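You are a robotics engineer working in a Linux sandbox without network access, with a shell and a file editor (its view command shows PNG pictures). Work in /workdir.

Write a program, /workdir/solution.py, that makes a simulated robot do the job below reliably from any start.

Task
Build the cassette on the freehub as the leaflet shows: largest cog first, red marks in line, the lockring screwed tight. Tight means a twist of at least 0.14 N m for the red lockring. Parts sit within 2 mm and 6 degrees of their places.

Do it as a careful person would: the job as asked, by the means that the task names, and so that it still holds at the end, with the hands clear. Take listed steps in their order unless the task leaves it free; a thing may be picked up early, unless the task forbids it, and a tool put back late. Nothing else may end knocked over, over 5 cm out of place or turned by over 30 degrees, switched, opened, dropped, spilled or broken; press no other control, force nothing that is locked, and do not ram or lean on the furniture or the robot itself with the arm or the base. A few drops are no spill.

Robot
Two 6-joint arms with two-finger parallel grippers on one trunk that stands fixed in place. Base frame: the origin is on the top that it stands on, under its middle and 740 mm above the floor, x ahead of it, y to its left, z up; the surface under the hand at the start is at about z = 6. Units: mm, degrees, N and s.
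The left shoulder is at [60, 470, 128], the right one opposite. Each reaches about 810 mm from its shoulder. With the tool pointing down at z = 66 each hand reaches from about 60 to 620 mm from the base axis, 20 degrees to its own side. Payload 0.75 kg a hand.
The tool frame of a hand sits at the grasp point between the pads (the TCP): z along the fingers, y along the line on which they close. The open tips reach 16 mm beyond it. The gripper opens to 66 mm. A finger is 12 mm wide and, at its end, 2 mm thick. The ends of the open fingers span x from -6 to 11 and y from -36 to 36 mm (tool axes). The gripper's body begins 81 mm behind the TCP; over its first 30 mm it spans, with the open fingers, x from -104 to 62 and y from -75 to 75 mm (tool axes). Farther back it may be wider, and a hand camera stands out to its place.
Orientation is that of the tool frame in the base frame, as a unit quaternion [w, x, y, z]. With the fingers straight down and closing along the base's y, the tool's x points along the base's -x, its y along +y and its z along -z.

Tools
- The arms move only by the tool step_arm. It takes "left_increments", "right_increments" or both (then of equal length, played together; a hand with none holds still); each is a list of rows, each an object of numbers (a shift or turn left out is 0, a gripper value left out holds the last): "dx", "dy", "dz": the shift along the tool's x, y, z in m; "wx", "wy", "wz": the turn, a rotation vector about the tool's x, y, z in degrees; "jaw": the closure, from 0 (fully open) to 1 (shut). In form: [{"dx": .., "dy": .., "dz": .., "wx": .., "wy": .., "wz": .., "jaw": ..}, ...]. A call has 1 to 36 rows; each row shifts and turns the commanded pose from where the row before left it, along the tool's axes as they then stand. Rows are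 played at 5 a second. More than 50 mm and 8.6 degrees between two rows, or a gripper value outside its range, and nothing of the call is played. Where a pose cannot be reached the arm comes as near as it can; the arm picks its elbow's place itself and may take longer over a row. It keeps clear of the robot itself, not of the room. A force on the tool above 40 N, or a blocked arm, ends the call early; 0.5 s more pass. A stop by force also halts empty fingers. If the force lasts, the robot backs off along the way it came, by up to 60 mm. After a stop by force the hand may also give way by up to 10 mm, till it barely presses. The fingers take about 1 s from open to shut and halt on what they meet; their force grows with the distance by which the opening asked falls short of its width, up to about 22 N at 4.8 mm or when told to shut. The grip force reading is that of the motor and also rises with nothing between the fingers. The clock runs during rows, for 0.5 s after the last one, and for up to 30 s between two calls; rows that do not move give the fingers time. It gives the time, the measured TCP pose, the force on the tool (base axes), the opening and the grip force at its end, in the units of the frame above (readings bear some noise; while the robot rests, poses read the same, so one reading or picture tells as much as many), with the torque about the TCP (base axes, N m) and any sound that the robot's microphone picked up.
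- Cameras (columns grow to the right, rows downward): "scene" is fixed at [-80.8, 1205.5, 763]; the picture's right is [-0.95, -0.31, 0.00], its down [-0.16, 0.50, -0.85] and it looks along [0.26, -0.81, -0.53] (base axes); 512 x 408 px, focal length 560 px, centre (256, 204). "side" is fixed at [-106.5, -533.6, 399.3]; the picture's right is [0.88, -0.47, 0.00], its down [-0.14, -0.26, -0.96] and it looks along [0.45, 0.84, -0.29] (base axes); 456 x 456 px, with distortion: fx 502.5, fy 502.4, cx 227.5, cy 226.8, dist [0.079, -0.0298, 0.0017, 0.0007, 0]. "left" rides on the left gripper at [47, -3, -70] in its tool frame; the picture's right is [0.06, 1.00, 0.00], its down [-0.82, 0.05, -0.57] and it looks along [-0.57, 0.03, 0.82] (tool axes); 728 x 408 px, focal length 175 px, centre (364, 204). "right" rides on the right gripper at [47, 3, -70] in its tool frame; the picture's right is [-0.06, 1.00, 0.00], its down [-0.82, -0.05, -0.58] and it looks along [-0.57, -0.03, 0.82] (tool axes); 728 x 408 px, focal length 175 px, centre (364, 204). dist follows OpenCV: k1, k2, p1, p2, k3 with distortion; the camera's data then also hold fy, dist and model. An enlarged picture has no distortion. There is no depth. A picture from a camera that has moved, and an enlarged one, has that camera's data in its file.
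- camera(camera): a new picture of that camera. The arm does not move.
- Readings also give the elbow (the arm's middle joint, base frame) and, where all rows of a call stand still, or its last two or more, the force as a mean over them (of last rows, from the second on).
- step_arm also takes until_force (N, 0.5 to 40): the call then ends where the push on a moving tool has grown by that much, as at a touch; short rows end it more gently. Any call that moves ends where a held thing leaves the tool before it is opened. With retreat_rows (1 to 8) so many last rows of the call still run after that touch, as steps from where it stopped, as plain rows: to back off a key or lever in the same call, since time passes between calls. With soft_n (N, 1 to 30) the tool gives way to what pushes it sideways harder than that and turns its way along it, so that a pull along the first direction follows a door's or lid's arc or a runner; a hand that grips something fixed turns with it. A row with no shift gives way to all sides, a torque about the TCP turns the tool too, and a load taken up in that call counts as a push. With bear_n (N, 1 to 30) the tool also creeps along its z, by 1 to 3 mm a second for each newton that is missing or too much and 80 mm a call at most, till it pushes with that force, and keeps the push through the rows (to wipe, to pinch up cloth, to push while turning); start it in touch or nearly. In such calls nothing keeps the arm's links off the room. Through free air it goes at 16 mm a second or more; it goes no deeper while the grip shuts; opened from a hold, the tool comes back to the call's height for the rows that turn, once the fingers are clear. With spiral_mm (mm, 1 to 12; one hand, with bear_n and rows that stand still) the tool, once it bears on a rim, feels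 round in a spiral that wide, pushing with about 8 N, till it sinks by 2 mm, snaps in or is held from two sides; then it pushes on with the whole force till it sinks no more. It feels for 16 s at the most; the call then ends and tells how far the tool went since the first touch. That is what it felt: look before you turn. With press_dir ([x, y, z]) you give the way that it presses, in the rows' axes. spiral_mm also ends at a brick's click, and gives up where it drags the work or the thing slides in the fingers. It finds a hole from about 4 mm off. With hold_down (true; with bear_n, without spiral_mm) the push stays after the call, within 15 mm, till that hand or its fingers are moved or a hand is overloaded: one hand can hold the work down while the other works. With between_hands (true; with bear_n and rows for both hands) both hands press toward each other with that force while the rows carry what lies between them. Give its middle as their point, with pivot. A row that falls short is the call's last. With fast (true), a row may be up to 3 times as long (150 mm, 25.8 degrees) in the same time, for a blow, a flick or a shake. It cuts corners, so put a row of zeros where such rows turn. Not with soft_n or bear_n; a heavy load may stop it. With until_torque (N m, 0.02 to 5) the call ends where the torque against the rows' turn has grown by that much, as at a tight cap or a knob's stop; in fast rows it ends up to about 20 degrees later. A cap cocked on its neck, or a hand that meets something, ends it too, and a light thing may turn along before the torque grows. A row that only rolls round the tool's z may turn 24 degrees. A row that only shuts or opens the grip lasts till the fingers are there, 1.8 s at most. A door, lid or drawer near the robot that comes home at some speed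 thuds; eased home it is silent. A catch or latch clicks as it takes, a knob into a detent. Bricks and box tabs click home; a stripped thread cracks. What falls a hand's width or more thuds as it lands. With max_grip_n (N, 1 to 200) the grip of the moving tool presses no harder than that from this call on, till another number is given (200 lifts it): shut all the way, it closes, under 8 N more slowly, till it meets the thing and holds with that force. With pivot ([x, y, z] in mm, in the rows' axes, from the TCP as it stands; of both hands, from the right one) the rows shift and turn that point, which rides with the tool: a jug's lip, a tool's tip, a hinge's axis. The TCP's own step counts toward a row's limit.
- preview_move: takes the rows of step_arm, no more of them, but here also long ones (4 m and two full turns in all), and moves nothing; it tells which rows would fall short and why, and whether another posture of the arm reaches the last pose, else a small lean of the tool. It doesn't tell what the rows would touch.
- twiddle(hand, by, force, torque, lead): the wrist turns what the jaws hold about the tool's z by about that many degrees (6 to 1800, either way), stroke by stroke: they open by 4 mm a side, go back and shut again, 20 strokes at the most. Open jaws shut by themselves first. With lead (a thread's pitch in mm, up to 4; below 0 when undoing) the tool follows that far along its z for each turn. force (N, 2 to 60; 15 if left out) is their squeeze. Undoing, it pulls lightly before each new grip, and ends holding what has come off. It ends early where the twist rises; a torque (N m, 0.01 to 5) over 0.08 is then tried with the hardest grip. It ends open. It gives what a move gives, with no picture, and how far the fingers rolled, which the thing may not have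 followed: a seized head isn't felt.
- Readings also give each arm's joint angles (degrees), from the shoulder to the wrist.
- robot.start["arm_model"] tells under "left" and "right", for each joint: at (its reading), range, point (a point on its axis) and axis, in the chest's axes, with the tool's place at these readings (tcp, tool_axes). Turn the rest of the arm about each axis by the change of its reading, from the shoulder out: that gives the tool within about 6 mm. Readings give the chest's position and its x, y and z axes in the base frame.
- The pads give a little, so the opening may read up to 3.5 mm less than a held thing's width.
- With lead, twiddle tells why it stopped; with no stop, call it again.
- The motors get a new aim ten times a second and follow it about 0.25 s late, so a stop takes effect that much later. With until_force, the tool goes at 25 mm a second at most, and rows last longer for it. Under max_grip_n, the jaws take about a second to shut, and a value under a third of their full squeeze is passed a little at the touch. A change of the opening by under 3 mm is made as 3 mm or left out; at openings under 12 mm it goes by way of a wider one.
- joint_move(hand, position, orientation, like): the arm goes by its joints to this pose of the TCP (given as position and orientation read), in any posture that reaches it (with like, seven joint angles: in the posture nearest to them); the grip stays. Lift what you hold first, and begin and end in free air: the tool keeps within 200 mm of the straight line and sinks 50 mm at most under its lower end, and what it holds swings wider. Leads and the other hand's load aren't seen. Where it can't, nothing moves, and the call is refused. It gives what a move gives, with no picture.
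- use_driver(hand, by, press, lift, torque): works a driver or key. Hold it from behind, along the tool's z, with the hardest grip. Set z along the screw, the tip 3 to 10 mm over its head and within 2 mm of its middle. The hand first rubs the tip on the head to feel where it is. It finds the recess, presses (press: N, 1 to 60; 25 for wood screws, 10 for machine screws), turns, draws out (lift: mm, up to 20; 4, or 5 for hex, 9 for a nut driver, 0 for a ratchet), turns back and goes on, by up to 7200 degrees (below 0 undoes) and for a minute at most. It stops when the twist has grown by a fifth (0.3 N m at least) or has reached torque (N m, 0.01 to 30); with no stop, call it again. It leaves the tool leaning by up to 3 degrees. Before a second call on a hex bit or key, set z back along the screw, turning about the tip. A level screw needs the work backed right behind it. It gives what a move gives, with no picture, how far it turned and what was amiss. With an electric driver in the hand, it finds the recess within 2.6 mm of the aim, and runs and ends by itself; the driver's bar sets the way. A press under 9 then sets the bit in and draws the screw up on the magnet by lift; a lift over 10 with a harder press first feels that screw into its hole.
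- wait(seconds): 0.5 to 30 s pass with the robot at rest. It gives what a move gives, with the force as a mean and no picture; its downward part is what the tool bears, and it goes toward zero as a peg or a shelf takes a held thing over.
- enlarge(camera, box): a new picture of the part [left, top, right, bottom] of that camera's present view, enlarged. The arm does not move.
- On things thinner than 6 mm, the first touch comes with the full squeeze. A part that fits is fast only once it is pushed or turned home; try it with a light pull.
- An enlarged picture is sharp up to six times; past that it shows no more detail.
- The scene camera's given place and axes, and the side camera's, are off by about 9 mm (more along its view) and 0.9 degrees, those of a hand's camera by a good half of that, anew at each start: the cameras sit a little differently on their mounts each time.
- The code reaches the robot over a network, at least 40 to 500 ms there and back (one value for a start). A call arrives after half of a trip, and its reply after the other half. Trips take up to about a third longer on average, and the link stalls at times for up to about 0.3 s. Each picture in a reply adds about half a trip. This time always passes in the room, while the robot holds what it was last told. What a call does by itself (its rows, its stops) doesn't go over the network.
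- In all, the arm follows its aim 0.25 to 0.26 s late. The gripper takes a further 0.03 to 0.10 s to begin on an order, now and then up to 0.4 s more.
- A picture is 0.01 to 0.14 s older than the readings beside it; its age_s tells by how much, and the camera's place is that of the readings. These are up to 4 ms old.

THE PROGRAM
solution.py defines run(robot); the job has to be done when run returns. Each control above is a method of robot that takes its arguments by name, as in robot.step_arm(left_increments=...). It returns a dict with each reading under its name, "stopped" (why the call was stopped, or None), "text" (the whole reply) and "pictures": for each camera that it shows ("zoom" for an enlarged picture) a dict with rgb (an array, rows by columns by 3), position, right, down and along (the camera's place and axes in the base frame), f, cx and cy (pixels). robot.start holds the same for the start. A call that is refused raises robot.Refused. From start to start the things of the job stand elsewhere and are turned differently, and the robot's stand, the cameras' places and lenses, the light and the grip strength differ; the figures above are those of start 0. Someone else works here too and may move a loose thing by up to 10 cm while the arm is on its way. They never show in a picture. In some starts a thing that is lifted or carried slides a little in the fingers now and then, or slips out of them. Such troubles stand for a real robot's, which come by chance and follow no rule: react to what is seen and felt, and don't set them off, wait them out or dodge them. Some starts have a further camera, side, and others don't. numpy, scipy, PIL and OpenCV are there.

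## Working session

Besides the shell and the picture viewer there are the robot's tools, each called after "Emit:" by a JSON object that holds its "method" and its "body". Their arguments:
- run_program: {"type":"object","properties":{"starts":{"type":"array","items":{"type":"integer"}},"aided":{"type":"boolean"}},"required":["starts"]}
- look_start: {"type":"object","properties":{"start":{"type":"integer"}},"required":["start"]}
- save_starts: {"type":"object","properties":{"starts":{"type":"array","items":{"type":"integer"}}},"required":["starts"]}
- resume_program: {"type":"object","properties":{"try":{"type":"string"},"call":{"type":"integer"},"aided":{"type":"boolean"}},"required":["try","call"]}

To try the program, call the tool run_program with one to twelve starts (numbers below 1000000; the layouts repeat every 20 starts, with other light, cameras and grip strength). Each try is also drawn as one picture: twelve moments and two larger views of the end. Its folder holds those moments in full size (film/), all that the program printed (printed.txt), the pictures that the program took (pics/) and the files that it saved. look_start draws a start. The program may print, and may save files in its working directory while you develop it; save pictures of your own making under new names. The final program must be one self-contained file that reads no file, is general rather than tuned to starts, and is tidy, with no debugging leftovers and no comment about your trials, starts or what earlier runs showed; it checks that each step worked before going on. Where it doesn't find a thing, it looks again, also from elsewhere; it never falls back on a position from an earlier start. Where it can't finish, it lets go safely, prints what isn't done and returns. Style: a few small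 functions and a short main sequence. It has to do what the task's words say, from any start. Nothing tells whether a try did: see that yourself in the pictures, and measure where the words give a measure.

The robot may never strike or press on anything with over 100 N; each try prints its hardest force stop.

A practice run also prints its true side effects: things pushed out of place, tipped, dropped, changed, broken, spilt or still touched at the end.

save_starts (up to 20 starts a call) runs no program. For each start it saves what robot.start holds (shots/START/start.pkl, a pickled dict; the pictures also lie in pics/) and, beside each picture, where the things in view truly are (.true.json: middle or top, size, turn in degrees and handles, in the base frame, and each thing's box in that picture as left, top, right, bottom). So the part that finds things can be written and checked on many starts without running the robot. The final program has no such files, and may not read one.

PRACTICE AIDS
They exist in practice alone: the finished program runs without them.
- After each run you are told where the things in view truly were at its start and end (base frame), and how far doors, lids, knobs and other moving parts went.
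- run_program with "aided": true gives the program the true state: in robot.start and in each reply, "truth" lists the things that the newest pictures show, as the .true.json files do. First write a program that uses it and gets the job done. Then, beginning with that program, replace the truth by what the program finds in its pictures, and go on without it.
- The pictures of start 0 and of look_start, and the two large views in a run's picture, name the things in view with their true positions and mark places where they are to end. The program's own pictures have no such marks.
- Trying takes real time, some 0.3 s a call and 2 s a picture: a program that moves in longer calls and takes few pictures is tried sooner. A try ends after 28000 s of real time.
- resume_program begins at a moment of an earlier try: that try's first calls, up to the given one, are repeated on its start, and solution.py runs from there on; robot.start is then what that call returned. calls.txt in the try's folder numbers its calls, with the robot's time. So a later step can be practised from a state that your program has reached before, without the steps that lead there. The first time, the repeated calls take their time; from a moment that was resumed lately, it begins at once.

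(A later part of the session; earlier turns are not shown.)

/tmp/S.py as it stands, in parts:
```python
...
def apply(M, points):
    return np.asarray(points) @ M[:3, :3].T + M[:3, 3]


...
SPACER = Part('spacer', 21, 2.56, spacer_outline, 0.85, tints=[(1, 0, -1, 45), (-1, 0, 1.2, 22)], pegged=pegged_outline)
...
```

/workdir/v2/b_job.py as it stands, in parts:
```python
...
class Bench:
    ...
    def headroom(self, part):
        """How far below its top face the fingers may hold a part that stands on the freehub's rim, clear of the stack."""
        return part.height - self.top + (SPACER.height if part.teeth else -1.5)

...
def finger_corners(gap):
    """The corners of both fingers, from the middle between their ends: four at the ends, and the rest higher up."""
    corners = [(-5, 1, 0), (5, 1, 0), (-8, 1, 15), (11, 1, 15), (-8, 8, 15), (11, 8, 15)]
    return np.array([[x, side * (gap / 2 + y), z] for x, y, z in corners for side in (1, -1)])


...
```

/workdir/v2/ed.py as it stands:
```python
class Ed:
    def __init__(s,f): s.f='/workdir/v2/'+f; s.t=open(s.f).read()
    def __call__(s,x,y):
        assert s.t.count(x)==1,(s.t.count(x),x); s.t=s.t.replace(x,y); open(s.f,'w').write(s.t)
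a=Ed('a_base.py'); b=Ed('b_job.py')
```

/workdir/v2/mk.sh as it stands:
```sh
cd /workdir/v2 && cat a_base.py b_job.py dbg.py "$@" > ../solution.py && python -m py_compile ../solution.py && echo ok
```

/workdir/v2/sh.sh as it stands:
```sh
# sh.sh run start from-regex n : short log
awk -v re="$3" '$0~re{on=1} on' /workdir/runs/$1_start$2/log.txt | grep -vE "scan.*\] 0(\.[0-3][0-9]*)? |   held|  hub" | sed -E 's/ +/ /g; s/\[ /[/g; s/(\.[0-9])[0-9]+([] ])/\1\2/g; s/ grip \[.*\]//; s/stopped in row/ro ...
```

```bash
cd /workdir/v2 && python - <<'EOF'
from ed import *
b('''    def headroom(self, part):
        """How far below its top face the fingers may hold a part that stands on the freehub's rim, clear of the stack."""
        return part.height - self.top + (SPACER.height if part.teeth else -1.5)
''','''    def ledge(self, part):
        """The height at which fingers that hold a part would meet the stack; a cog is wider than the spacer under it."""
        return self.top - SPACER.height * bool(part.teeth)
''')
b('''            over_stack = bench.headroom(part) + apply(inv(W) @ tips, finger_corners(0))[:, 2].min()
''','''            lowest = apply(inv(W) @ tips, finger_corners(0))[:, 2].min()
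            over_stack = part.height + lowest - bench.ledge(part) - 1.5 * (not part.teeth)
''')
b('''        up = max(up, -0.5 - bench.headroom(part) - apply(''','''        up = max(up, bench.ledge(part) + 1 - part.height - apply(''')
EOF
sh mk.sh; sh sh.sh 051 55 '19-tooth|found|near|under' 60 | tail -32
```

```text
ok
 under [-0.3 0.7 0.4 0.2 0.1 -0.0] 
19-tooth cog 1 146.5 67 
 found [230.5 333.2 20.1 16.2 -12.3 -1.8] 0.9 #10
 near [222.0 332.2 20.6 11.9 -3.8 5.4] 0.2 #11
19-tooth cog 2 158.4 73 
 found [230.1 333.3 20.5 16.1 -12.3 -1.7] 0.9 #12
 near [220.3 332.4 22. 9.3 -8.7 1.6] 0.2 #13
19-tooth cog 3 173.6 80 
 found [230.1 333.5 20.2 16.1 -12.2 -1.7] 0.9 #14
 near [220.6 333.1 19.9 12.0 -7.6 1.9] 0.3 #15
19-tooth cog 4 187.7 86 
 found [229.9 333.2 20.4 16.1 -12.3 -1.8] 0.9 #16
 near [219.9 334.4 18.1 13.5 -8.3 0.6] 0.3 #17
19-tooth cog 5 203.0 93 
 found [230.5 333.3 20.3 16.3 -12.4 -1.8] 0.9 #18
 near [221.7 336.6 14.9 16.7 -3.4 3.2] 0.2 #19
19-tooth cog 6 217.3 99 
 found [230.2 333.2 20.6 16.4 -12.1 -1.7] 0.9 #20
 near [220.6 332.8 22.0 8.8 -8.4 2.5] 0.2 #21
19-tooth cog 7 231.3 105 
 found [230.0 333.5 20.5 16.4 -12.2 -1.8] 0.9 #22
 near [218.9 336.3 15.3 16.9 -10.3 -1.8] 0.9 
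 near [219.3 336.6 15.3 16.8 -10.4 -1.6] 0.9 #23
 down 4.5 [-0.1 0.2 0.4] [2.9 -1.1 3.4] 
 lifted [0.7 28.1 5.2 -0.0 -0.4 -29.9] 0.8 22.6 #24
 RELEASE 19-tooth cog [-0.0 -0.0 -0.4 -1.0 -0.2 0.6] up 5.0 tool [-0.8 -0.2 33.1] 2 
 SEAT 19-tooth cog [-0.1 -0.0 0.1 0.0 -0.1 -0.5] 1.0 #27
spacer 0 340.5 154 
 found [213.9 94.7 21.3 0.4 1.1 0. ] 1.1 #28
 near [215.3 94.6 21.6 0.5 1.0 -0. ] 1.1 
 near [215.7 94.6 21.5 0.7 0.8 -0. ] 1.1 #29
 down 6.5 [-0.5 0.7 0.4] [2.6 -5. -2.4] 
```

Emit:
{"method": "run_program", "body": {"starts": [60,61,62,63,64,65,66,67,68,69]}}

```text
start 60: the program ran to its end; ended at 2047 s after 1353 calls; force stops 0; side effects: none; picture: runs/052_start60/film.png
truly, at the start (base frame, mm): gold base shim middle [295.0, 30.0, 21.0], turned -90.0 degrees; nineteen-tooth cog middle [245.0, 355.0, 21.0], turned -98.0 degrees; black cog spacer middle [225.0, 100.0, 21.0], turned -90.0 degrees; eighteen-tooth cog middle [455.0, 145.0, 21.0], turned -91.0 degrees; black cog spacer middle [225.0, 30.0, 21.0], turned -90.0 degrees; seventeen-tooth cog middle [350.0, 465.0, 21.0], turned -84.0 degrees; black cog spacer middle [225.0, -40.0, 21.0], turned -90.0 degrees; sixteen-tooth cog middle [455.0, 355.0, 21.0], turned -94.0 degrees; black cog spacer middle [295.0, 100.0, 21.0], turned -90.0 degrees; fifteen-tooth cog middle [455.0, 45.0, 21.0], turned -87.0 degrees; black cog spacer middle [295.0, -40.0, 21.0], turned -90.0 degrees; fourteen-tooth cog middle [455.0, 465.0, 21.0], turned -97.0 degrees; black cog spacer middle [365.0, 100.0, 21.0], turned -90.0 degrees; thirteen-tooth cog middle [245.0, 465.0, 21.0], turned -90.0 degrees; black cog spacer middle [365.0, 30.0, 21.0], turned -90.0 degrees; twelve-tooth cog middle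 [350.0, 355.0, 21.0], turned -83.0 degrees
truly, at the end (base frame, mm): gold base shim middle [310.0, 215.0, 35.0], turned -86.0 degrees; nineteen-tooth cog middle [310.0, 215.0, 37.0], turned -90.0 degrees; black cog spacer middle [310.0, 215.0, 39.0], turned -92.0 degrees; eighteen-tooth cog middle [310.0, 215.0, 41.0], turned -90.0 degrees; black cog spacer middle [310.0, 215.0, 43.0], turned -98.0 degrees; seventeen-tooth cog middle [310.0, 215.0, 45.0], turned -90.0 degrees; black cog spacer middle [310.0, 215.0, 47.0], turned -91.0 degrees; sixteen-tooth cog middle [310.0, 215.0, 49.0], turned -90.0 degrees; black cog spacer middle [310.0, 215.0, 51.0], turned -91.0 degrees; fifteen-tooth cog middle [310.0, 215.0, 53.0], turned -90.0 degrees; black cog spacer middle [310.0, 215.0, 55.0], turned -73.0 degrees; fourteen-tooth cog middle [310.0, 215.0, 57.0], turned -90.0 degrees; black cog spacer middle [310.0, 215.0, 59.0], turned -90.0 degrees; thirteen-tooth cog middle [310.0, 215.0, 61.0], turned -90.0 degrees; black cog spacer middle [310.0, 215.0, 63.0], turned -90.0 degrees; twelve-tooth cog middle [310.0, 215.0, 66.0], turned -90.0 degrees

start 61: the program ran to its end; ended at 3595 s after 2588 calls; force stops 0; side effects: none; picture: runs/052_start61/film.png
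truly, at the start (base frame, mm): gold base shim middle [295.0, -20.0, 21.0], turned -90.0 degrees; nineteen-tooth cog middle [245.0, 305.0, 21.0], turned -98.0 degrees; black cog spacer middle [225.0, 50.0, 21.0], turned -90.0 degrees; eighteen-tooth cog middle [455.0, 95.0, 21.0], turned -91.0 degrees; black cog spacer middle [225.0, -20.0, 21.0], turned -90.0 degrees; seventeen-tooth cog middle [350.0, 415.0, 21.0], turned -84.0 degrees; black cog spacer middle [225.0, -90.0, 21.0], turned -90.0 degrees; sixteen-tooth cog middle [455.0, 305.0, 21.0], turned -94.0 degrees; black cog spacer middle [295.0, 50.0, 21.0], turned -90.0 degrees; fifteen-tooth cog middle [455.0, -5.0, 21.0], turned -87.0 degrees; black cog spacer middle [295.0, -90.0, 21.0], turned -90.0 degrees; fourteen-tooth cog middle [455.0, 415.0, 21.0], turned -97.0 degrees; black cog spacer middle [365.0, 50.0, 21.0], turned -90.0 degrees; thirteen-tooth cog middle [245.0, 415.0, 21.0], turned -90.0 degrees; black cog spacer middle [365.0, -20.0, 21.0], turned -90.0 degrees; twelve-tooth cog middle [350.0, 305.0, 21.0], turned -83.0 degrees
truly, at the end (base frame, mm): gold base shim middle [310.0, 165.0, 35.0], turned -91.0 degrees; nineteen-tooth cog middle [310.0, 165.0, 37.0], turned -90.0 degrees; black cog spacer middle [310.0, 165.0, 39.0], turned -98.0 degrees; eighteen-tooth cog middle [310.0, 165.0, 41.0], turned -91.0 degrees; black cog spacer middle [310.0, 165.0, 43.0], turned -95.0 degrees; seventeen-tooth cog middle [310.0, 165.0, 45.0], turned -90.0 degrees; black cog spacer middle [310.0, 165.0, 47.0], turned -56.0 degrees; sixteen-tooth cog middle [310.0, 165.0, 49.0], turned -91.0 degrees; black cog spacer middle [310.0, 165.0, 51.0], turned -91.0 degrees; fifteen-tooth cog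 middle [310.0, 165.0, 53.0], turned -90.0 degrees; black cog spacer middle [310.0, 165.0, 55.0], turned -48.0 degrees; fourteen-tooth cog middle [310.0, 165.0, 57.0], turned -90.0 degrees; black cog spacer middle [310.0, 165.0, 59.0], turned -92.0 degrees; thirteen-tooth cog middle [310.0, 165.0, 61.0], turned -90.0 degrees; black cog spacer middle [310.0, 165.0, 63.0], turned -78.0 degrees; twelve-tooth cog middle [310.0, 165.0, 66.0], turned -90.0 degrees

start 62: the program ran to its end; ended at 2770 s after 1479 calls; force stops 0; side effects: none; picture: runs/052_start62/film.png
truly, at the start (base frame, mm): gold base shim middle [295.0, 30.0, 21.0], turned -90.0 degrees; nineteen-tooth cog middle [245.0, 355.0, 21.0], turned -98.0 degrees; black cog spacer middle [225.0, 100.0, 21.0], turned -90.0 degrees; eighteen-tooth cog middle [455.0, 145.0, 21.0], turned -91.0 degrees; black cog spacer middle [225.0, 30.0, 21.0], turned -90.0 degrees; seventeen-tooth cog middle [350.0, 465.0, 21.0], turned -84.0 degrees; black cog spacer middle [225.0, -40.0, 21.0], turned -90.0 degrees; sixteen-tooth cog middle [455.0, 355.0, 21.0], turned -94.0 degrees; black cog spacer middle [295.0, 100.0, 21.0], turned -90.0 degrees; fifteen-tooth cog middle [455.0, 45.0, 21.0], turned -87.0 degrees; black cog spacer middle [295.0, -40.0, 21.0], turned -90.0 degrees; fourteen-tooth cog middle [455.0, 465.0, 21.0], turned -97.0 degrees; black cog spacer middle [365.0, 100.0, 21.0], turned -90.0 degrees; thirteen-tooth cog middle [245.0, 465.0, 21.0], turned -90.0 degrees; black cog spacer middle [365.0, 30.0, 21.0], turned -90.0 degrees; twelve-tooth cog middle [350.0, 355.0, 21.0], turned -83.0 degrees
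truly, at the end (base frame, mm): gold base shim middle [310.0, 215.0, 35.0], turned -94.0 degrees; nineteen-tooth cog middle [310.0, 215.0, 37.0], turned -90.0 degrees; black cog spacer middle [310.0, 215.0, 39.0], turned -96.0 degrees; eighteen-tooth cog middle [310.0, 215.0, 41.0], turned -90.0 degrees; black cog spacer middle [310.0, 215.0, 43.0], turned -93.0 degrees; seventeen-tooth cog middle [310.0, 215.0, 45.0], turned -89.0 degrees; black cog spacer middle [310.0, 215.0, 47.0], turned -104.0 degrees; sixteen-tooth cog middle [310.0, 215.0, 49.0], turned -90.0 degrees; black cog spacer middle [310.0, 215.0, 51.0], turned -93.0 degrees; fifteen-tooth cog middle [310.0, 215.0, 53.0], turned -90.0 degrees; black cog spacer middle [310.0, 215.0, 55.0], turned -90.0 degrees; fourteen-tooth cog middle [310.0, 215.0, 57.0], turned -90.0 degrees; black cog spacer middle [310.0, 215.0, 59.0], turned -93.0 degrees; thirteen-tooth cog middle [310.0, 215.0, 61.0], turned -90.0 degrees; black cog spacer middle [310.0, 215.0, 63.0], turned -90.0 degrees; twelve-tooth cog middle [310.0, 215.0, 66.0], turned -90.0 degrees

start 63: the program ran to its end; ended at 2215 s after 1421 calls; force stops 0; side effects: none; picture: runs/052_start63/film.png
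truly, at the start (base frame, mm): gold base shim middle [295.0, -20.0, 21.0], turned -90.0 degrees; nineteen-tooth cog middle [245.0, 305.0, 21.0], turned -98.0 degrees; black cog spacer middle [225.0, 50.0, 21.0], turned -90.0 degrees; eighteen-tooth cog middle [455.0, 95.0, 21.0], turned -91.0 degrees; black cog spacer middle [225.0, -20.0, 21.0], turned -90.0 degrees; seventeen-tooth cog middle [350.0, 415.0, 21.0], turned -84.0 degrees; black cog spacer middle [225.0, -90.0, 21.0], turned -90.0 degrees; sixteen-tooth cog middle [455.0, 305.0, 21.0], turned -94.0 degrees; black cog spacer middle [295.0, 50.0, 21.0], turned -90.0 degrees; fifteen-tooth cog middle [455.0, -5.0, 21.0], turned -87.0 degrees; black cog spacer middle [295.0, -90.0, 21.0], turned -90.0 degrees; fourteen-tooth cog middle [455.0, 415.0, 21.0], turned -97.0 degrees; black cog spacer middle [365.0, 50.0, 21.0], turned -90.0 degrees; thirteen-tooth cog middle [245.0, 415.0, 21.0], turned -90.0 degrees; black cog spacer middle [365.0, -20.0, 21.0], turned -90.0 degrees; twelve-tooth cog middle [350.0, 305.0, 21.0], turned -83.0 degrees
truly, at the end (base frame, mm): gold base shim middle [310.0, 165.0, 35.0], turned -95.0 degrees; nineteen-tooth cog middle [310.0, 165.0, 37.0], turned -90.0 degrees; black cog spacer middle [310.0, 165.0, 39.0], turned -96.0 degrees; eighteen-tooth cog middle [310.0, 165.0, 41.0], turned -90.0 degrees; black cog spacer middle [310.0, 165.0, 43.0], turned -96.0 degrees; seventeen-tooth cog middle [310.0, 165.0, 45.0], turned -90.0 degrees; black cog spacer middle [311.0, 165.0, 47.0], turned -54.0 degrees; sixteen-tooth cog middle [310.0, 165.0, 49.0], turned -90.0 degrees; black cog spacer middle [310.0, 165.0, 51.0], turned -95.0 degrees; fifteen-tooth cog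 middle [310.0, 165.0, 53.0], turned -89.0 degrees; black cog spacer middle [310.0, 165.0, 55.0], turned -56.0 degrees; fourteen-tooth cog middle [310.0, 165.0, 57.0], turned -90.0 degrees; black cog spacer middle [310.0, 165.0, 59.0], turned -91.0 degrees; thirteen-tooth cog middle [310.0, 165.0, 61.0], turned -90.0 degrees; black cog spacer middle [310.0, 165.0, 63.0], turned -70.0 degrees; twelve-tooth cog middle [310.0, 165.0, 66.0], turned -90.0 degrees

start 64: the program ran to its end; ended at 2788 s after 1782 calls; force stops 0; side effects: none; picture: runs/052_start64/film.png
truly, at the start (base frame, mm): gold base shim middle [295.0, 30.0, 21.0], turned -90.0 degrees; nineteen-tooth cog middle [245.0, 355.0, 21.0], turned -98.0 degrees; black cog spacer middle [225.0, 100.0, 21.0], turned -90.0 degrees; eighteen-tooth cog middle [455.0, 145.0, 21.0], turned -91.0 degrees; black cog spacer middle [225.0, 30.0, 21.0], turned -90.0 degrees; seventeen-tooth cog middle [350.0, 465.0, 21.0], turned -84.0 degrees; black cog spacer middle [225.0, -40.0, 21.0], turned -90.0 degrees; sixteen-tooth cog middle [455.0, 355.0, 21.0], turned -94.0 degrees; black cog spacer middle [295.0, 100.0, 21.0], turned -90.0 degrees; fifteen-tooth cog middle [455.0, 45.0, 21.0], turned -87.0 degrees; black cog spacer middle [295.0, -40.0, 21.0], turned -90.0 degrees; fourteen-tooth cog middle [455.0, 465.0, 21.0], turned -97.0 degrees; black cog spacer middle [365.0, 100.0, 21.0], turned -90.0 degrees; thirteen-tooth cog middle [245.0, 465.0, 21.0], turned -90.0 degrees; black cog spacer middle [365.0, 30.0, 21.0], turned -90.0 degrees; twelve-tooth cog middle [350.0, 355.0, 21.0], turned -83.0 degrees
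truly, at the end (base frame, mm): gold base shim middle [310.0, 215.0, 35.0], turned -86.0 degrees; nineteen-tooth cog middle [310.0, 215.0, 37.0], turned -91.0 degrees; black cog spacer middle [310.0, 215.0, 39.0], turned -92.0 degrees; eighteen-tooth cog middle [310.0, 215.0, 41.0], turned -90.0 degrees; black cog spacer middle [310.0, 215.0, 43.0], turned -90.0 degrees; seventeen-tooth cog middle [310.0, 215.0, 45.0], turned -90.0 degrees; black cog spacer middle [310.0, 215.0, 47.0], turned -95.0 degrees; sixteen-tooth cog middle [310.0, 215.0, 49.0], turned -90.0 degrees; black cog spacer middle [311.0, 215.0, 51.0], turned -94.0 degrees; fifteen-tooth cog middle [310.0, 215.0, 53.0], turned -90.0 degrees; black cog spacer middle [310.0, 215.0, 55.0], turned -79.0 degrees; fourteen-tooth cog middle [310.0, 215.0, 57.0], turned -90.0 degrees; black cog spacer middle [310.0, 215.0, 59.0], turned -91.0 degrees; thirteen-tooth cog middle [310.0, 215.0, 61.0], turned -90.0 degrees; black cog spacer middle [310.0, 215.0, 63.0], turned -92.0 degrees; twelve-tooth cog middle [310.0, 215.0, 66.0], turned -89.0 degrees

start 65: the program ran to its end; ended at 2571 s after 1596 calls; force stops 0; side effects: none; picture: runs/052_start65/film.png
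truly, at the start (base frame, mm): gold base shim middle [295.0, 30.0, 21.0], turned -90.0 degrees; nineteen-tooth cog middle [245.0, 355.0, 21.0], turned -98.0 degrees; black cog spacer middle [225.0, 100.0, 21.0], turned -90.0 degrees; eighteen-tooth cog middle [455.0, 145.0, 21.0], turned -91.0 degrees; black cog spacer middle [225.0, 30.0, 21.0], turned -90.0 degrees; seventeen-tooth cog middle [350.0, 465.0, 21.0], turned -84.0 degrees; black cog spacer middle [225.0, -40.0, 21.0], turned -90.0 degrees; sixteen-tooth cog middle [455.0, 355.0, 21.0], turned -94.0 degrees; black cog spacer middle [295.0, 100.0, 21.0], turned -90.0 degrees; fifteen-tooth cog middle [455.0, 45.0, 21.0], turned -87.0 degrees; black cog spacer middle [295.0, -40.0, 21.0], turned -90.0 degrees; fourteen-tooth cog middle [455.0, 465.0, 21.0], turned -97.0 degrees; black cog spacer middle [365.0, 100.0, 21.0], turned -90.0 degrees; thirteen-tooth cog middle [245.0, 465.0, 21.0], turned -90.0 degrees; black cog spacer middle [365.0, 30.0, 21.0], turned -90.0 degrees; twelve-tooth cog middle [350.0, 355.0, 21.0], turned -83.0 degrees
truly, at the end (base frame, mm): gold base shim middle [310.0, 215.0, 35.0], turned -97.0 degrees; nineteen-tooth cog middle [310.0, 215.0, 37.0], turned -89.0 degrees; black cog spacer middle [310.0, 215.0, 39.0], turned -96.0 degrees; eighteen-tooth cog middle [310.0, 215.0, 41.0], turned -90.0 degrees; black cog spacer middle [311.0, 215.0, 43.0], turned -92.0 degrees; seventeen-tooth cog middle [310.0, 215.0, 45.0], turned -90.0 degrees; black cog spacer middle [311.0, 215.0, 47.0], turned -93.0 degrees; sixteen-tooth cog middle [310.0, 215.0, 49.0], turned -90.0 degrees; black cog spacer middle [310.0, 215.0, 51.0], turned -96.0 degrees; fifteen-tooth cog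 middle [310.0, 215.0, 53.0], turned -90.0 degrees; black cog spacer middle [310.0, 215.0, 55.0], turned -73.0 degrees; fourteen-tooth cog middle [310.0, 215.0, 57.0], turned -90.0 degrees; black cog spacer middle [311.0, 215.0, 59.0], turned -92.0 degrees; thirteen-tooth cog middle [310.0, 215.0, 61.0], turned -90.0 degrees; black cog spacer middle [310.0, 215.0, 63.0], turned -91.0 degrees; twelve-tooth cog middle [310.0, 215.0, 66.0], turned -90.0 degrees

start 66: the program ran to its end; ended at 2453 s after 1713 calls; force stops 0; side effects: none; picture: runs/052_start66/film.png
truly, at the start (base frame, mm): gold base shim middle [295.0, 30.0, 21.0], turned -90.0 degrees; nineteen-tooth cog middle [245.0, 355.0, 21.0], turned -98.0 degrees; black cog spacer middle [225.0, 100.0, 21.0], turned -90.0 degrees; eighteen-tooth cog middle [455.0, 145.0, 21.0], turned -91.0 degrees; black cog spacer middle [225.0, 30.0, 21.0], turned -90.0 degrees; seventeen-tooth cog middle [350.0, 465.0, 21.0], turned -84.0 degrees; black cog spacer middle [225.0, -40.0, 21.0], turned -90.0 degrees; sixteen-tooth cog middle [455.0, 355.0, 21.0], turned -94.0 degrees; black cog spacer middle [295.0, 100.0, 21.0], turned -90.0 degrees; fifteen-tooth cog middle [455.0, 45.0, 21.0], turned -87.0 degrees; black cog spacer middle [295.0, -40.0, 21.0], turned -90.0 degrees; fourteen-tooth cog middle [455.0, 465.0, 21.0], turned -97.0 degrees; black cog spacer middle [365.0, 100.0, 21.0], turned -90.0 degrees; thirteen-tooth cog middle [245.0, 465.0, 21.0], turned -90.0 degrees; black cog spacer middle [365.0, 30.0, 21.0], turned -90.0 degrees; twelve-tooth cog middle [350.0, 355.0, 21.0], turned -83.0 degrees
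truly, at the end (base frame, mm): gold base shim middle [310.0, 215.0, 35.0], turned -96.0 degrees; nineteen-tooth cog middle [310.0, 215.0, 37.0], turned -90.0 degrees; black cog spacer middle [310.0, 215.0, 39.0], turned -100.0 degrees; eighteen-tooth cog middle [310.0, 215.0, 41.0], turned -90.0 degrees; black cog spacer middle [310.0, 215.0, 43.0], turned -94.0 degrees; seventeen-tooth cog middle [310.0, 215.0, 45.0], turned -90.0 degrees; black cog spacer middle [311.0, 215.0, 47.0], turned -91.0 degrees; sixteen-tooth cog middle [310.0, 215.0, 49.0], turned -89.0 degrees; black cog spacer middle [310.0, 215.0, 51.0], turned -95.0 degrees; fifteen-tooth cog middle [310.0, 215.0, 53.0], turned -90.0 degrees; black cog spacer middle [310.0, 215.0, 55.0], turned -76.0 degrees; fourteen-tooth cog middle [310.0, 215.0, 57.0], turned -90.0 degrees; black cog spacer middle [310.0, 215.0, 59.0], turned -91.0 degrees; thirteen-tooth cog middle [310.0, 215.0, 61.0], turned -90.0 degrees; black cog spacer middle [310.0, 215.0, 63.0], turned -89.0 degrees; twelve-tooth cog middle [310.0, 215.0, 66.0], turned -90.0 degrees

start 67: the program ran to its end; ended at 1862 s after 1384 calls; force stops 0; side effects: none; picture: runs/052_start67/film.png
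truly, at the start (base frame, mm): gold base shim middle [295.0, 30.0, 21.0], turned -90.0 degrees; nineteen-tooth cog middle [245.0, 355.0, 21.0], turned -98.0 degrees; black cog spacer middle [225.0, 100.0, 21.0], turned -90.0 degrees; eighteen-tooth cog middle [455.0, 145.0, 21.0], turned -91.0 degrees; black cog spacer middle [225.0, 30.0, 21.0], turned -90.0 degrees; seventeen-tooth cog middle [350.0, 465.0, 21.0], turned -84.0 degrees; black cog spacer middle [225.0, -40.0, 21.0], turned -90.0 degrees; sixteen-tooth cog middle [455.0, 355.0, 21.0], turned -94.0 degrees; black cog spacer middle [295.0, 100.0, 21.0], turned -90.0 degrees; fifteen-tooth cog middle [455.0, 45.0, 21.0], turned -87.0 degrees; black cog spacer middle [295.0, -40.0, 21.0], turned -90.0 degrees; fourteen-tooth cog middle [455.0, 465.0, 21.0], turned -97.0 degrees; black cog spacer middle [365.0, 100.0, 21.0], turned -90.0 degrees; thirteen-tooth cog middle [245.0, 465.0, 21.0], turned -90.0 degrees; black cog spacer middle [365.0, 30.0, 21.0], turned -90.0 degrees; twelve-tooth cog middle [350.0, 355.0, 21.0], turned -83.0 degrees
truly, at the end (base frame, mm): gold base shim middle [310.0, 215.0, 35.0], turned -94.0 degrees; nineteen-tooth cog middle [310.0, 215.0, 37.0], turned -90.0 degrees; black cog spacer middle [310.0, 215.0, 39.0], turned -94.0 degrees; eighteen-tooth cog middle [310.0, 215.0, 41.0], turned -90.0 degrees; black cog spacer middle [310.0, 215.0, 43.0], turned -88.0 degrees; seventeen-tooth cog middle [310.0, 215.0, 45.0], turned -90.0 degrees; black cog spacer middle [310.0, 215.0, 63.0], turned -90.0 degrees; sixteen-tooth cog middle [310.0, 215.0, 49.0], turned -90.0 degrees; black cog spacer middle [310.0, 215.0, 47.0], turned -92.0 degrees; fifteen-tooth cog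 middle [310.0, 215.0, 53.0], turned -90.0 degrees; black cog spacer middle [310.0, 215.0, 51.0], turned -72.0 degrees; fourteen-tooth cog middle [310.0, 215.0, 57.0], turned -90.0 degrees; black cog spacer middle [310.0, 215.0, 55.0], turned -91.0 degrees; thirteen-tooth cog middle [310.0, 215.0, 61.0], turned -90.0 degrees; black cog spacer middle [310.0, 215.0, 59.0], turned -92.0 degrees; twelve-tooth cog middle [310.0, 215.0, 66.0], turned -90.0 degrees

start 68: the program ran to its end; ended at 2259 s after 1305 calls; force stops 0; side effects: none; picture: runs/052_start68/film.png
truly, at the start (base frame, mm): gold base shim middle [245.0, 30.0, 21.0], turned -90.0 degrees; nineteen-tooth cog middle [195.0, 355.0, 21.0], turned -98.0 degrees; black cog spacer middle [175.0, 100.0, 21.0], turned -90.0 degrees; eighteen-tooth cog middle [405.0, 145.0, 21.0], turned -91.0 degrees; black cog spacer middle [175.0, 30.0, 21.0], turned -90.0 degrees; seventeen-tooth cog middle [300.0, 465.0, 21.0], turned -84.0 degrees; black cog spacer middle [175.0, -40.0, 21.0], turned -90.0 degrees; sixteen-tooth cog middle [405.0, 355.0, 21.0], turned -94.0 degrees; black cog spacer middle [245.0, 100.0, 21.0], turned -90.0 degrees; fifteen-tooth cog middle [405.0, 45.0, 21.0], turned -87.0 degrees; black cog spacer middle [245.0, -40.0, 21.0], turned -90.0 degrees; fourteen-tooth cog middle [405.0, 465.0, 21.0], turned -97.0 degrees; black cog spacer middle [315.0, 100.0, 21.0], turned -90.0 degrees; thirteen-tooth cog middle [195.0, 465.0, 21.0], turned -90.0 degrees; black cog spacer middle [315.0, 30.0, 21.0], turned -90.0 degrees; twelve-tooth cog middle [300.0, 355.0, 21.0], turned -83.0 degrees
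truly, at the end (base frame, mm): gold base shim middle [260.0, 215.0, 35.0], turned -99.0 degrees; nineteen-tooth cog middle [260.0, 215.0, 37.0], turned -91.0 degrees; black cog spacer middle [260.0, 215.0, 39.0], turned -96.0 degrees; eighteen-tooth cog middle [260.0, 215.0, 41.0], turned -90.0 degrees; black cog spacer middle [260.0, 215.0, 43.0], turned -90.0 degrees; seventeen-tooth cog middle [260.0, 215.0, 45.0], turned -89.0 degrees; black cog spacer middle [260.0, 215.0, 47.0], turned -93.0 degrees; sixteen-tooth cog middle [260.0, 215.0, 49.0], turned -90.0 degrees; black cog spacer middle [260.0, 215.0, 51.0], turned -95.0 degrees; fifteen-tooth cog middle [260.0, 215.0, 53.0], turned -90.0 degrees; black cog spacer middle [261.0, 215.0, 55.0], turned -94.0 degrees; fourteen-tooth cog middle [260.0, 215.0, 57.0], turned -90.0 degrees; black cog spacer middle [261.0, 215.0, 59.0], turned -94.0 degrees; thirteen-tooth cog middle [260.0, 215.0, 61.0], turned -90.0 degrees; black cog spacer middle [260.0, 215.0, 63.0], turned -93.0 degrees; twelve-tooth cog middle [260.0, 215.0, 66.0], turned -90.0 degrees

start 69: the program ran to its end; ended at 2814 s after 1783 calls; force stops 0; side effects: none; picture: runs/052_start69/film.png
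truly, at the start (base frame, mm): gold base shim middle [295.0, 30.0, 21.0], turned -90.0 degrees; nineteen-tooth cog middle [245.0, 355.0, 21.0], turned -98.0 degrees; black cog spacer middle [225.0, 100.0, 21.0], turned -90.0 degrees; eighteen-tooth cog middle [455.0, 145.0, 21.0], turned -91.0 degrees; black cog spacer middle [225.0, 30.0, 21.0], turned -90.0 degrees; seventeen-tooth cog middle [350.0, 465.0, 21.0], turned -84.0 degrees; black cog spacer middle [225.0, -40.0, 21.0], turned -90.0 degrees; sixteen-tooth cog middle [455.0, 355.0, 21.0], turned -94.0 degrees; black cog spacer middle [295.0, 100.0, 21.0], turned -90.0 degrees; fifteen-tooth cog middle [455.0, 45.0, 21.0], turned -87.0 degrees; black cog spacer middle [295.0, -40.0, 21.0], turned -90.0 degrees; fourteen-tooth cog middle [455.0, 465.0, 21.0], turned -97.0 degrees; black cog spacer middle [365.0, 100.0, 21.0], turned -90.0 degrees; thirteen-tooth cog middle [245.0, 465.0, 21.0], turned -90.0 degrees; black cog spacer middle [365.0, 30.0, 21.0], turned -90.0 degrees; twelve-tooth cog middle [350.0, 355.0, 21.0], turned -83.0 degrees
truly, at the end (base frame, mm): gold base shim middle [310.0, 214.0, 35.0], turned -94.0 degrees; nineteen-tooth cog middle [310.0, 215.0, 37.0], turned -90.0 degrees; black cog spacer middle [310.0, 215.0, 39.0], turned -96.0 degrees; eighteen-tooth cog middle [310.0, 215.0, 41.0], turned -90.0 degrees; black cog spacer middle [311.0, 215.0, 43.0], turned -94.0 degrees; seventeen-tooth cog middle [310.0, 215.0, 45.0], turned -90.0 degrees; black cog spacer middle [310.0, 215.0, 47.0], turned -96.0 degrees; sixteen-tooth cog middle [310.0, 215.0, 49.0], turned -90.0 degrees; black cog spacer middle [310.0, 215.0, 51.0], turned -97.0 degrees; fifteen-tooth cog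 middle [310.0, 215.0, 53.0], turned -90.0 degrees; black cog spacer middle [310.0, 215.0, 55.0], turned -98.0 degrees; fourteen-tooth cog middle [310.0, 215.0, 57.0], turned -91.0 degrees; black cog spacer middle [310.0, 215.0, 59.0], turned -90.0 degrees; thirteen-tooth cog middle [310.0, 215.0, 61.0], turned -90.0 degrees; black cog spacer middle [310.0, 215.0, 63.0], turned -90.0 degrees; twelve-tooth cog middle [310.0, 215.0, 66.0], turned -90.0 degrees
```

```bash
cd /workdir; python v2/sm.py 052 q | cut -c1-330; cat runs/052_start6*/printed.txt
```

```text
== 052_start60
go✓ 
19 c65 | z6.3 m0.17k3 s1.0#15
sp✓ 
18 c195 | NOGRIP | z5.2/t3 m0.05k2 s0.87#30
sp✓ 
17 c319 | z6.4 m0.04k3 s0.81#43
sp✓ 
16 c424 | z6.8 m0.12k2 s0.7#56
sp✓ 15✓ sp✓ 14✓ sp✓ 13✓ sp✓ 
12 c763 z6.8 m0.10k2 s0.15#104 H(-0,1,1,t9)0.74 PRESS s0.61#106
sp✓ 11✓ 
lo c923 scan0.98#134 z7.6 SETDOWN z8.6 m0.25k2 TQ TQ

DONE 2040.8 1075

== 052_start61
go✓ 
19 c54 | z5.5 m0.17k4 s0.06#15 H(-0,-0,-5,t9)0.95 PRESS s1.0#17
sp✓ 
18 c180 | NOGRIP | NOGRIP | NOGRIP | z5.7 m0.21k1 s0.86#36
sp✓ 
17 c354 | z5.9 m0.14k3 s0.1#49 H(-0,-0,-5,t9)0.92 PRESS s0.8#51
sp✓ 
16 c462 | z6.1 m0.08k3 s0.82#64
sp✓ 
15 c568 z5.6/t25 m0.08k3 s0.07#76 H(-3,2,1,t15)0.8 PRESS s0.08#78 H(-0,-0,-1,t12)0.94 PRESS s0.75#80
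sp✓ 14✓ sp✓ 13✓ sp✓ 12✓ 
sp c964 z3.1/t28 m0.27k3 s0.14#122 H(-2,1,-2,t11)0.85 SPREAD PRESS s0.38#124

11 c1068 z6.0/t3 DROP s0.23#128 H(3,-1,-1,t13)0.27 | scan0.98#130 near0.64#132 NOGRIP | near0.64 NOGRIP | z0.9 m0.16k2 s0.22#140 H(-2,-2,1,t9)0.7 PRESS s0.22#142 H(-0,0,2,t1)0.74 PRESS s0.23#144 H(-0,-0,2,t1)0.73 PRESS s0.13#146 H(0,-0,2,t1)0.75 PRESS s0.17#148 H(-0,-0,2,t0)0.78 PRESS s0.25#150 H(0,-0,2,t2)0.74 PRESS s0.26#152 H

lo c1988 scan0.71#261 z4.5/t36 SETDOWN z8.9 m0.31k2 TQ TQ

DONE 3588.6 2139

== 052_start62
go✓ 
19 c64 | z6.4 m0.05k3 s0.98#15
sp✓ 
18 c179 | z5.2 m0.20k2 s0.06#28 H(0,0,-1,t12)0.93 PRESS s0.83#30
sp✓ 
17 c303 | z5.9 m0.20k4 s0.77#43
sp✓ 
16 c438 | z6.8 m0.04k2 s0.1#56 H(0,0,-5,t9)0.85 PRESS s0.76#58
sp✓ 
15 c547 z6.0/t14 m0.21k3 s0.12#70 H(-0,-0,-4,t9)0.93 PRESS s0.81#72
sp✓ 14✓ sp✓ 13✓ sp✓ 12✓ sp✓ 11✓ 
lo c1016 scan1.0#140 z5.5/t31 SETDOWN z9.0 m0.40k2 TQ TQ

DONE 2762.0 1195

== 052_start63
go✓ 
19 c112 | z5.9 m0.18k2 s0.1#15 H(-1,0,1,t17)0.88 PRESS s0.11#17 H(-0,-0,-9,t9)0.93 PRESS s0.99#19
sp✓ 
18 c247 | z7.0 m0.19k1 s0.09#32 H(0,0,-2,t13)0.88 PRESS s0.88#34
sp✓ 
17 c369 | z6.1 m0.23k2 s0.08#47 H(-1,1,0,t16)0.83 PRESS s0.84#49
sp✓ 
16 c511 | z6.2 m0.06k2 s0.83#62
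sp✓ 15✓ sp✓ 14✓ sp✓ 13✓ sp✓ 12✓ sp✓ 11✓ 
lo c1003 scan0.63#131 z8.5/t3 SETDOWN z9.1 m0.37k2 TQ TQ

DONE 2208.8 1139

== 052_start64
go✓ 
19 c58 | z5.6 m0.35k7 s1.0#15
sp✓ 
18 c367 | z5.1 m0.12k3 s0.82#28
sp✓ 
17 c471 | z5.7 m0.14k4 s0.79#41
sp✓ 
16 c608 | z5.6 m0.21k1 s0.09#54 H(0,-0,-1,t13)0.88 PRESS s0.7#56
sp✓ 15✓ sp✓ 14✓ sp✓ 13✓ sp✓ 12✓ sp✓ 11✓ 
lo c1382 scan1.03#120 z7.9 m0.38k3 TQ TQ

DONE 2781.4 1509

== 052_start65
go✓ 
19 c56 | z6.3 m0.07k2 s1.0#15
sp✓ 
18 c187 | z6.8 m0.08k2 s0.87#28
sp✓ 
17 c296 | z-1.4/t14 m0.25k2 s0.11#41 H(-0,-1,1,t6)0.87 PRESS s0.82#43

sp c377 z7.0 m0.12k3 s0.0#49 H(-4,1,-10,t34)0.47 SPREAD PRESS s0.0#51 H(-4,1,-10,t35)0.49 SPREAD PRESS s0.28#53

16 c509 | z6.0 m0.21k3 s0.78#60
sp✓ 15✓ sp✓ 14✓ sp✓ 13✓ sp✓ 12✓ sp✓ 11✓ 
lo c1163 scan1.01#132 z8.4/t6 SETDOWN z6.9/t3 m0.20k2 TQ

DONE 2564.1 1318

== 052_start66
go✓ 
19 c61 | z7.1 m0.20k2 s0.98#15
sp✓ 
18 c207 | DROP NOGRIP | z5.8 m0.19k2 s0.85#30
sp✓ 
17 c349 | z5.3 m0.11k4 s0.11#43 H(-0,-0,-4,t9)0.89 PRESS s0.81#45
sp✓ 
16 c521 | z6.2 m0.19k1 s0.14#58 H(-0,-0,-1,t13)0.94 PRESS s0.1#60 H(1,-1,1,t4)0.91 PRESS s0.78#62
sp✓ 15✓ sp✓ 14✓ sp✓ 13✓ sp✓ 12✓ sp✓ 11✓ 
lo c1238 scan0.97#144 z7.0/t34 SETDOWN z8.1/t3 m0.32k4 TQ TQ

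DONE 2446.6 1419

== 052_start67
go✓ 
19 c60 | z6.2 m0.13k2 s0.07#15 H(-0,-0,-1,t11)0.9 PRESS s0.99#17
sp✓ 
18 c222 | z6.6 m0.06k2 s0.1#30 H(-1,-0,-1,t11)0.88 PRESS s0.87#32
sp✓ 
17 c337 | z5.9 m0.17k2 s0.74#45
sp✓ 
16 c457 | z5.5 m0.10k4 s0.79#58
sp✓ 15✓ sp✓ 14✓ sp✓ 13✓ 
sp c741 near0.32#96 near0#98 foun0#99 scan1.03#104 z6.4 m0.17k2 s0.28#110
12✓ sp✓ 
11 c879 near0.63#124 z7.0 m0.22k1 s0.68#128

lo c901 scan1.03#150 z7.6/t29 SETDOWN z7.1 m0.18k3 TQ TQ

DONE 1856.1 1092

== 052_start68
go✓ 
19 c51 | z5.8 m0.15k1 s1.0#15
sp✓ 
18 c159 | z6.3 m0.14k3 s0.84#28
sp✓ 
17 c274 | z6.3 m0.16k1 s0.83#41
sp✓ 
16 c368 | z6.4 m0.12k4 s0.83#54
sp✓ 15✓ sp✓ 14✓ sp✓ 13✓ sp✓ 12✓ sp✓ 
11 c827 z7.9 m0.10k1 s0.22#114 H(0,0,1,t5)0.72 PRESS s0.74#116

lo c870 scan0.56#134 scan0.92#135 z9.3/t22 SETDOWN z8.0 m0.21k2 TQ TQ

DONE 2251.7 1030

== 052_start69
go✓ 
19 c84 | NOGRIP | NOGRIP | NOGRIP | NOGRIP | z1.7 m0.21k2 s0.97#23

sp c196 z6.1 m0.25k2 s0.08#29 H(1,0,-5,t12)0.87 SPREAD PRESS s0.38#31

18 c260 | z6.0 m0.18k2 s0.82#38
sp✓ 
17 c393 | z5.6 m0.17k2 s0.83#51
sp✓ 
16 c565 | z5.5 m0.16k3 s0.16#64 H(0,-0,-4,t9)0.88 PRESS s0.76#66
sp✓ 15✓ sp✓ 14✓ sp✓ 13✓ sp✓ 12✓ sp✓ 
11 c1122 near0.63#122 z6.5 m0.07k2 s0.76#126

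lo c1167 scan0.95#137 NOGRIP | NOGRIP | z7.9/t34 m0.51k7 TQ

DONE 2807.2 1471
```

```bash
cd /workdir && python v2/sm.py 052 | grep -A1 '^11 c1068' | fold -w 200; for s in 60 61 62 63 64 65 66 67 68 69; do echo == $s; grep -E 'stroke|LOCK' runs/052_start$s/log.txt | sed -e 's/ stroke \[[^]]*\]//' | cut -c1-150 | tail -4; done; ls runs/052_start61 | tail -30 | tr '\n' ' '; ls runs/052_start61/film
```

```text
11 c1068 z6.0/t3 DROP s0.23#128 H(3,-1,-1,t13)0.27 | scan0.98#130 near0.64#132 NOGRIP | near0.64 NOGRIP | z0.9 m0.16k2 s0.22#140 H(-2,-2,1,t9)0.7 PRESS s0.22#142 H(-0,0,2,t1)0.74 PRESS s0.23#144 H(-0,
-0,2,t1)0.73 PRESS s0.13#146 H(0,-0,2,t1)0.75 PRESS s0.17#148 H(-0,-0,2,t0)0.78 PRESS s0.25#150 H(0,-0,2,t2)0.74 PRESS s0.26#152 H(-0,0,2,t0)0.72 | near0.51#154 near0.55#155 z8.9/t8 m0.19k3 s0.2#159 H
(-1,8,0,t14)0.93 SPREAD s0.17#161 H(-0,2,2,t4)0.71 PRESS s0.13#163 H(1,-0,2,t4)0.75 PRESS s0.13#165 H(0,1,2,t2)0.79 PRESS s0.25#167 H(-0,-0,2,t1)0.74 PRESS s0.19#169 H(-0,-0,2,t2)0.76 PRESS s0.27#171 
H(0,0,2,t0)0.75 | near0.55#173 z7.8 m0.18k3 s0.21#177 H(-0,-0,2,t1)0.73 PRESS s0.21#179 H(-0,0,2,t1)0.74 PRESS s0.23#181 H(-0,-0,2,t0)0.69 PRESS s0.27#183 H(-0,-0,2,t0)0.77 PRESS s0.2#185 H(0,-0,2,t1)
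0.77 PRESS s0.2#187 H(-0,-0,2,t0)0.76 PRESS s0.24#189 H(-0,0,2,t0)0.76 | near0.55#191 near0.5#192 z9.0 m0.12k3 s0.27#196 H(-0,0,2,t1)0.75 PRESS s0.17#198 H(-0,-0,2,t1)0.75 PRESS s0.24#200 H(-0,-0,2,t1
)0.78 PRESS s0.29#202 H(-0,-0,2,t0)0.78 PRESS s0.2#204 H(-0,0,2,t1)0.78 PRESS s0.1#206 H(-0,-0,2,t0)0.75 PRESS s0.26#208 H(-0,-0,2,t1)0.77 | near0.52#210 near0.51#211 z6.9 m0.04k4 s0.26#215 H(-0,-0,2,
t1)0.75 PRESS s0.18#217 H(-0,0,2,t0)0.75 PRESS s0.24#219 H(0,0,2,t0)0.74 PRESS s0.33#221 H(0,-0,2,t1)0.75 PRESS s0.31#223 H(0,-0,2,t0)0.83 PRESS s0.25#225 H(-0,-0,2,t0)0.77 PRESS s0.25#227 H(0,-0,2,t0
)0.76 | near0.51#229 near0.59#230 NOGRIP s0.15#231 H(2,-6,1,t11)0.77 SPREAD s0.22#233 H(-3,5,1,t17)0.35 SPREAD s0.21#235 H(-3,5,1,t17)0.35 | scan1.0#237 near0.62#239 NOGRIP | z1.1 m0.09k5 s0.74#245
lo c1988 scan0.71#261 z4.5/t36 SETDOWN z8.9 m0.31k2 TQ TQ
== 60
 0.9 37.5 False 276 [ 0.02  0.06  0.01  0.01  0.07 -0.04  0.06] 27.8 [] #146
 0.93 37.2 True 259 [ 0.07  0.05  0.04 -0.02  0.02  0.1  -0.16] 28.2 ['stopped in row 4 (left hand): the torque grew by the amount asked; the commande
 0.9 37.8 True 2 [ 0.05  0.04 -0.02  0.02  0.1  -0.16 -0.18] 28.0 ['stopped in row 3 (left hand): the torque grew by the amount asked; the commanded p
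  LOCK [ 1.64 -0.03  3.24 -0.05 -0.06  0.  ] 1.01 #149
== 61
 0.89 37.1 False 275 [0.01 0.03 0.02 0.03 0.06 0.16 0.19] 22.0 [] #274
 0.92 38.1 True 5 [ 0.03  0.02  0.03  0.06  0.16  0.19 -0.11] 22.7 ['stopped in row 3 (left hand): the torque grew by the amount asked; the commanded 
 0.83 37.4 True 18 [ 0.02  0.03  0.06  0.16  0.19 -0.11 -0.13] 21.2 ['stopped in row 9 (left hand): the torque grew by the amount asked; the commanded
  LOCK [ 1.15 -0.    3.89 -0.11 -0.   -0.01] 0.92 #277
== 62
 0.88 37.4 False 276 [ 0.06  0.11  0.03 -0.02  0.15  0.09  0.03] 32.7 [] #152
 0.88 37.4 True 268 [ 0.12 -0.02  0.07  0.03  0.04  0.06 -0.15] 31.3 ['stopped in row 5 (left hand): the torque grew by the amount asked; the commande
 0.85 37.6 True 1 [-0.02  0.07  0.03  0.04  0.06 -0.15 -0.03] 32.8 ['stopped in row 3 (left hand): the torque grew by the amount asked; the commanded 
  LOCK [ 1.1   0.12  3.44  0.11  0.12 -0.01] 0.98 #155
== 63
 0.93 37.4 False 275 [0.06 0.11 0.08 0.08 0.07 0.13 0.07] 32.9 [] #143
 0.91 37.4 True 272 [ 0.12  0.02  0.01  0.06  0.08  0.11 -0.08] 31.5 ['stopped in row 6 (left hand): the torque grew by the amount asked; the commande
 0.89 37.4 True 2 [ 0.02  0.01  0.06  0.08  0.11 -0.08 -0.18] 33.3 ['stopped in row 3 (left hand): the torque grew by the amount asked; the commanded 
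  LOCK [ 1.04 -0.07  3.51  0.08  0.11 -0.01] 1.01 #146
== 64
 0.97 37.8 False 276 [ 0.07  0.11  0.06 -0.    0.12 -0.02  0.09] 32.3 [] #129
 0.91 37.5 True 256 [ 0.09  0.13  0.1   0.05  0.01  0.09 -0.09] 32.6 ['stopped in row 4 (left hand): the torque grew by the amount asked; the commande
 0.95 37.5 True 8 [ 0.13  0.1   0.05  0.01  0.09 -0.09 -0.05] 31.0 ['stopped in row 5 (left hand): the torque grew by the amount asked; the commanded 
  LOCK [ 1.41 -0.01  3.73  0.01 -0.08 -0.01] 0.99 #132
== 65
 0.87 37.2 False 275 [0.02 0.13 0.06 0.14 0.08 0.08 0.07] 32.7 [] #144
 0.95 37.2 True 233 [0.07 0.09 0.1  0.05 0.12 0.05 0.25] 32.7 [] #145
 0.91 37.8 True 19 [ 0.09  0.1   0.05  0.12  0.05  0.25 -0.18] 32.9 ['stopped in row 9 (left hand): the torque grew by the amount asked; the commanded
  LOCK [ 1.21 -0.22  3.55 -0.03  0.21 -0.  ] 0.99 #147
== 66
 0.88 37.6 False 276 [-0.    0.05  0.06  0.01  0.01  0.07  0.03] 33.0 [] #157
 0.89 37.2 True 270 [ 0.08  0.04  0.1   0.01  0.04  0.15 -0.29] 33.1 ['stopped in row 6 (left hand): the torque grew by the amount asked; the commande
 0.9 37.6 True 2 [ 0.04  0.1   0.01  0.04  0.15 -0.29 -0.2 ] 33.3 ['stopped in row 3 (left hand): the torque grew by the amount asked; the commanded p
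  LOCK [ 1.04  0.18  3.6  -0.11  0.21 -0.01] 1.02 #160
== 67
 0.93 37.7 False 276 [ 0.08  0.01 -0.02  0.13  0.17  0.08  0.08] 32.9 [] #162
 0.96 37.2 True 273 [0.08 0.01 0.04 0.   0.1  0.11 0.01] 30.3 ['stopped in row 6 (left hand): the torque grew by the amount asked; the commanded pose 
 0.91 37.2 True 2 [ 0.01  0.04  0.    0.1   0.11  0.01 -0.15] 32.8 ['stopped in row 3 (left hand): the torque grew by the amount asked; the commanded 
  LOCK [ 1.17  0.18  3.14  0.13 -0.14 -0.  ] 0.95 #165
== 68
 0.99 37.2 False 276 [0.04 0.01 0.08 0.02 0.07 0.08 0.09] 30.4 [] #147
 1.0 38.0 True 263 [ 0.07  0.02  0.05  0.11  0.09  0.04 -0.32] 32.8 ['stopped in row 5 (left hand): the torque grew by the amount asked; the commanded
 0.92 37.4 True 7 [ 0.02  0.05  0.11  0.09  0.04 -0.32 -0.06] 32.9 ['stopped in row 4 (left hand): the torque grew by the amount asked; the commanded 
  LOCK [ 1.25 -0.2   3.88  0.04 -0.05  0.  ] 0.98 #150
== 69
 0.91 38.1 False 276 [-0.01  0.06 -0.05 -0.01  0.09  0.06  0.09] 23.1 [] #150
 0.92 37.8 True 274 [0.16 0.09 0.08 0.11 0.1  0.01 0.29] 21.9 [] #151
 0.9 37.2 True 3 [ 0.09  0.08  0.11  0.1   0.01  0.29 -0.03] 23.5 ['stopped in row 3 (left hand): the torque grew by the amount asked; the commanded p
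  LOCK [ 1.42  0.38  4.05 -0.07 -0.11  0.  ] 0.97 #153
257_scan.jpg 258_scan.jpg 259_scan.jpg 260_scan.jpg 261_scan.jpg 262_found.jpg 263_near.jpg 264_lifted.jpg 265_found.jpg 266_near.jpg 267_lifted.jpg 268_held.jpg 269_hubtop.jpg 270_lock.jpg 271_stroke.jpg 272_stroke.jpg 273_stroke.jpg 274_stroke.jpg 275_stroke.jpg 276_stroke.jpg 277_lock.jpg calls.txt film film.png kept.pkl log.txt pics printed.txt solution.py trace.pkl 00_0s.png
01_91s.png
02_184s.png
03_363s.png
04_683s.png
05_937s.png
06_1155s.png
07_1580s.png
08_2156s.png
09_2652s.png
10_3098s.png
11_3595s.png
```

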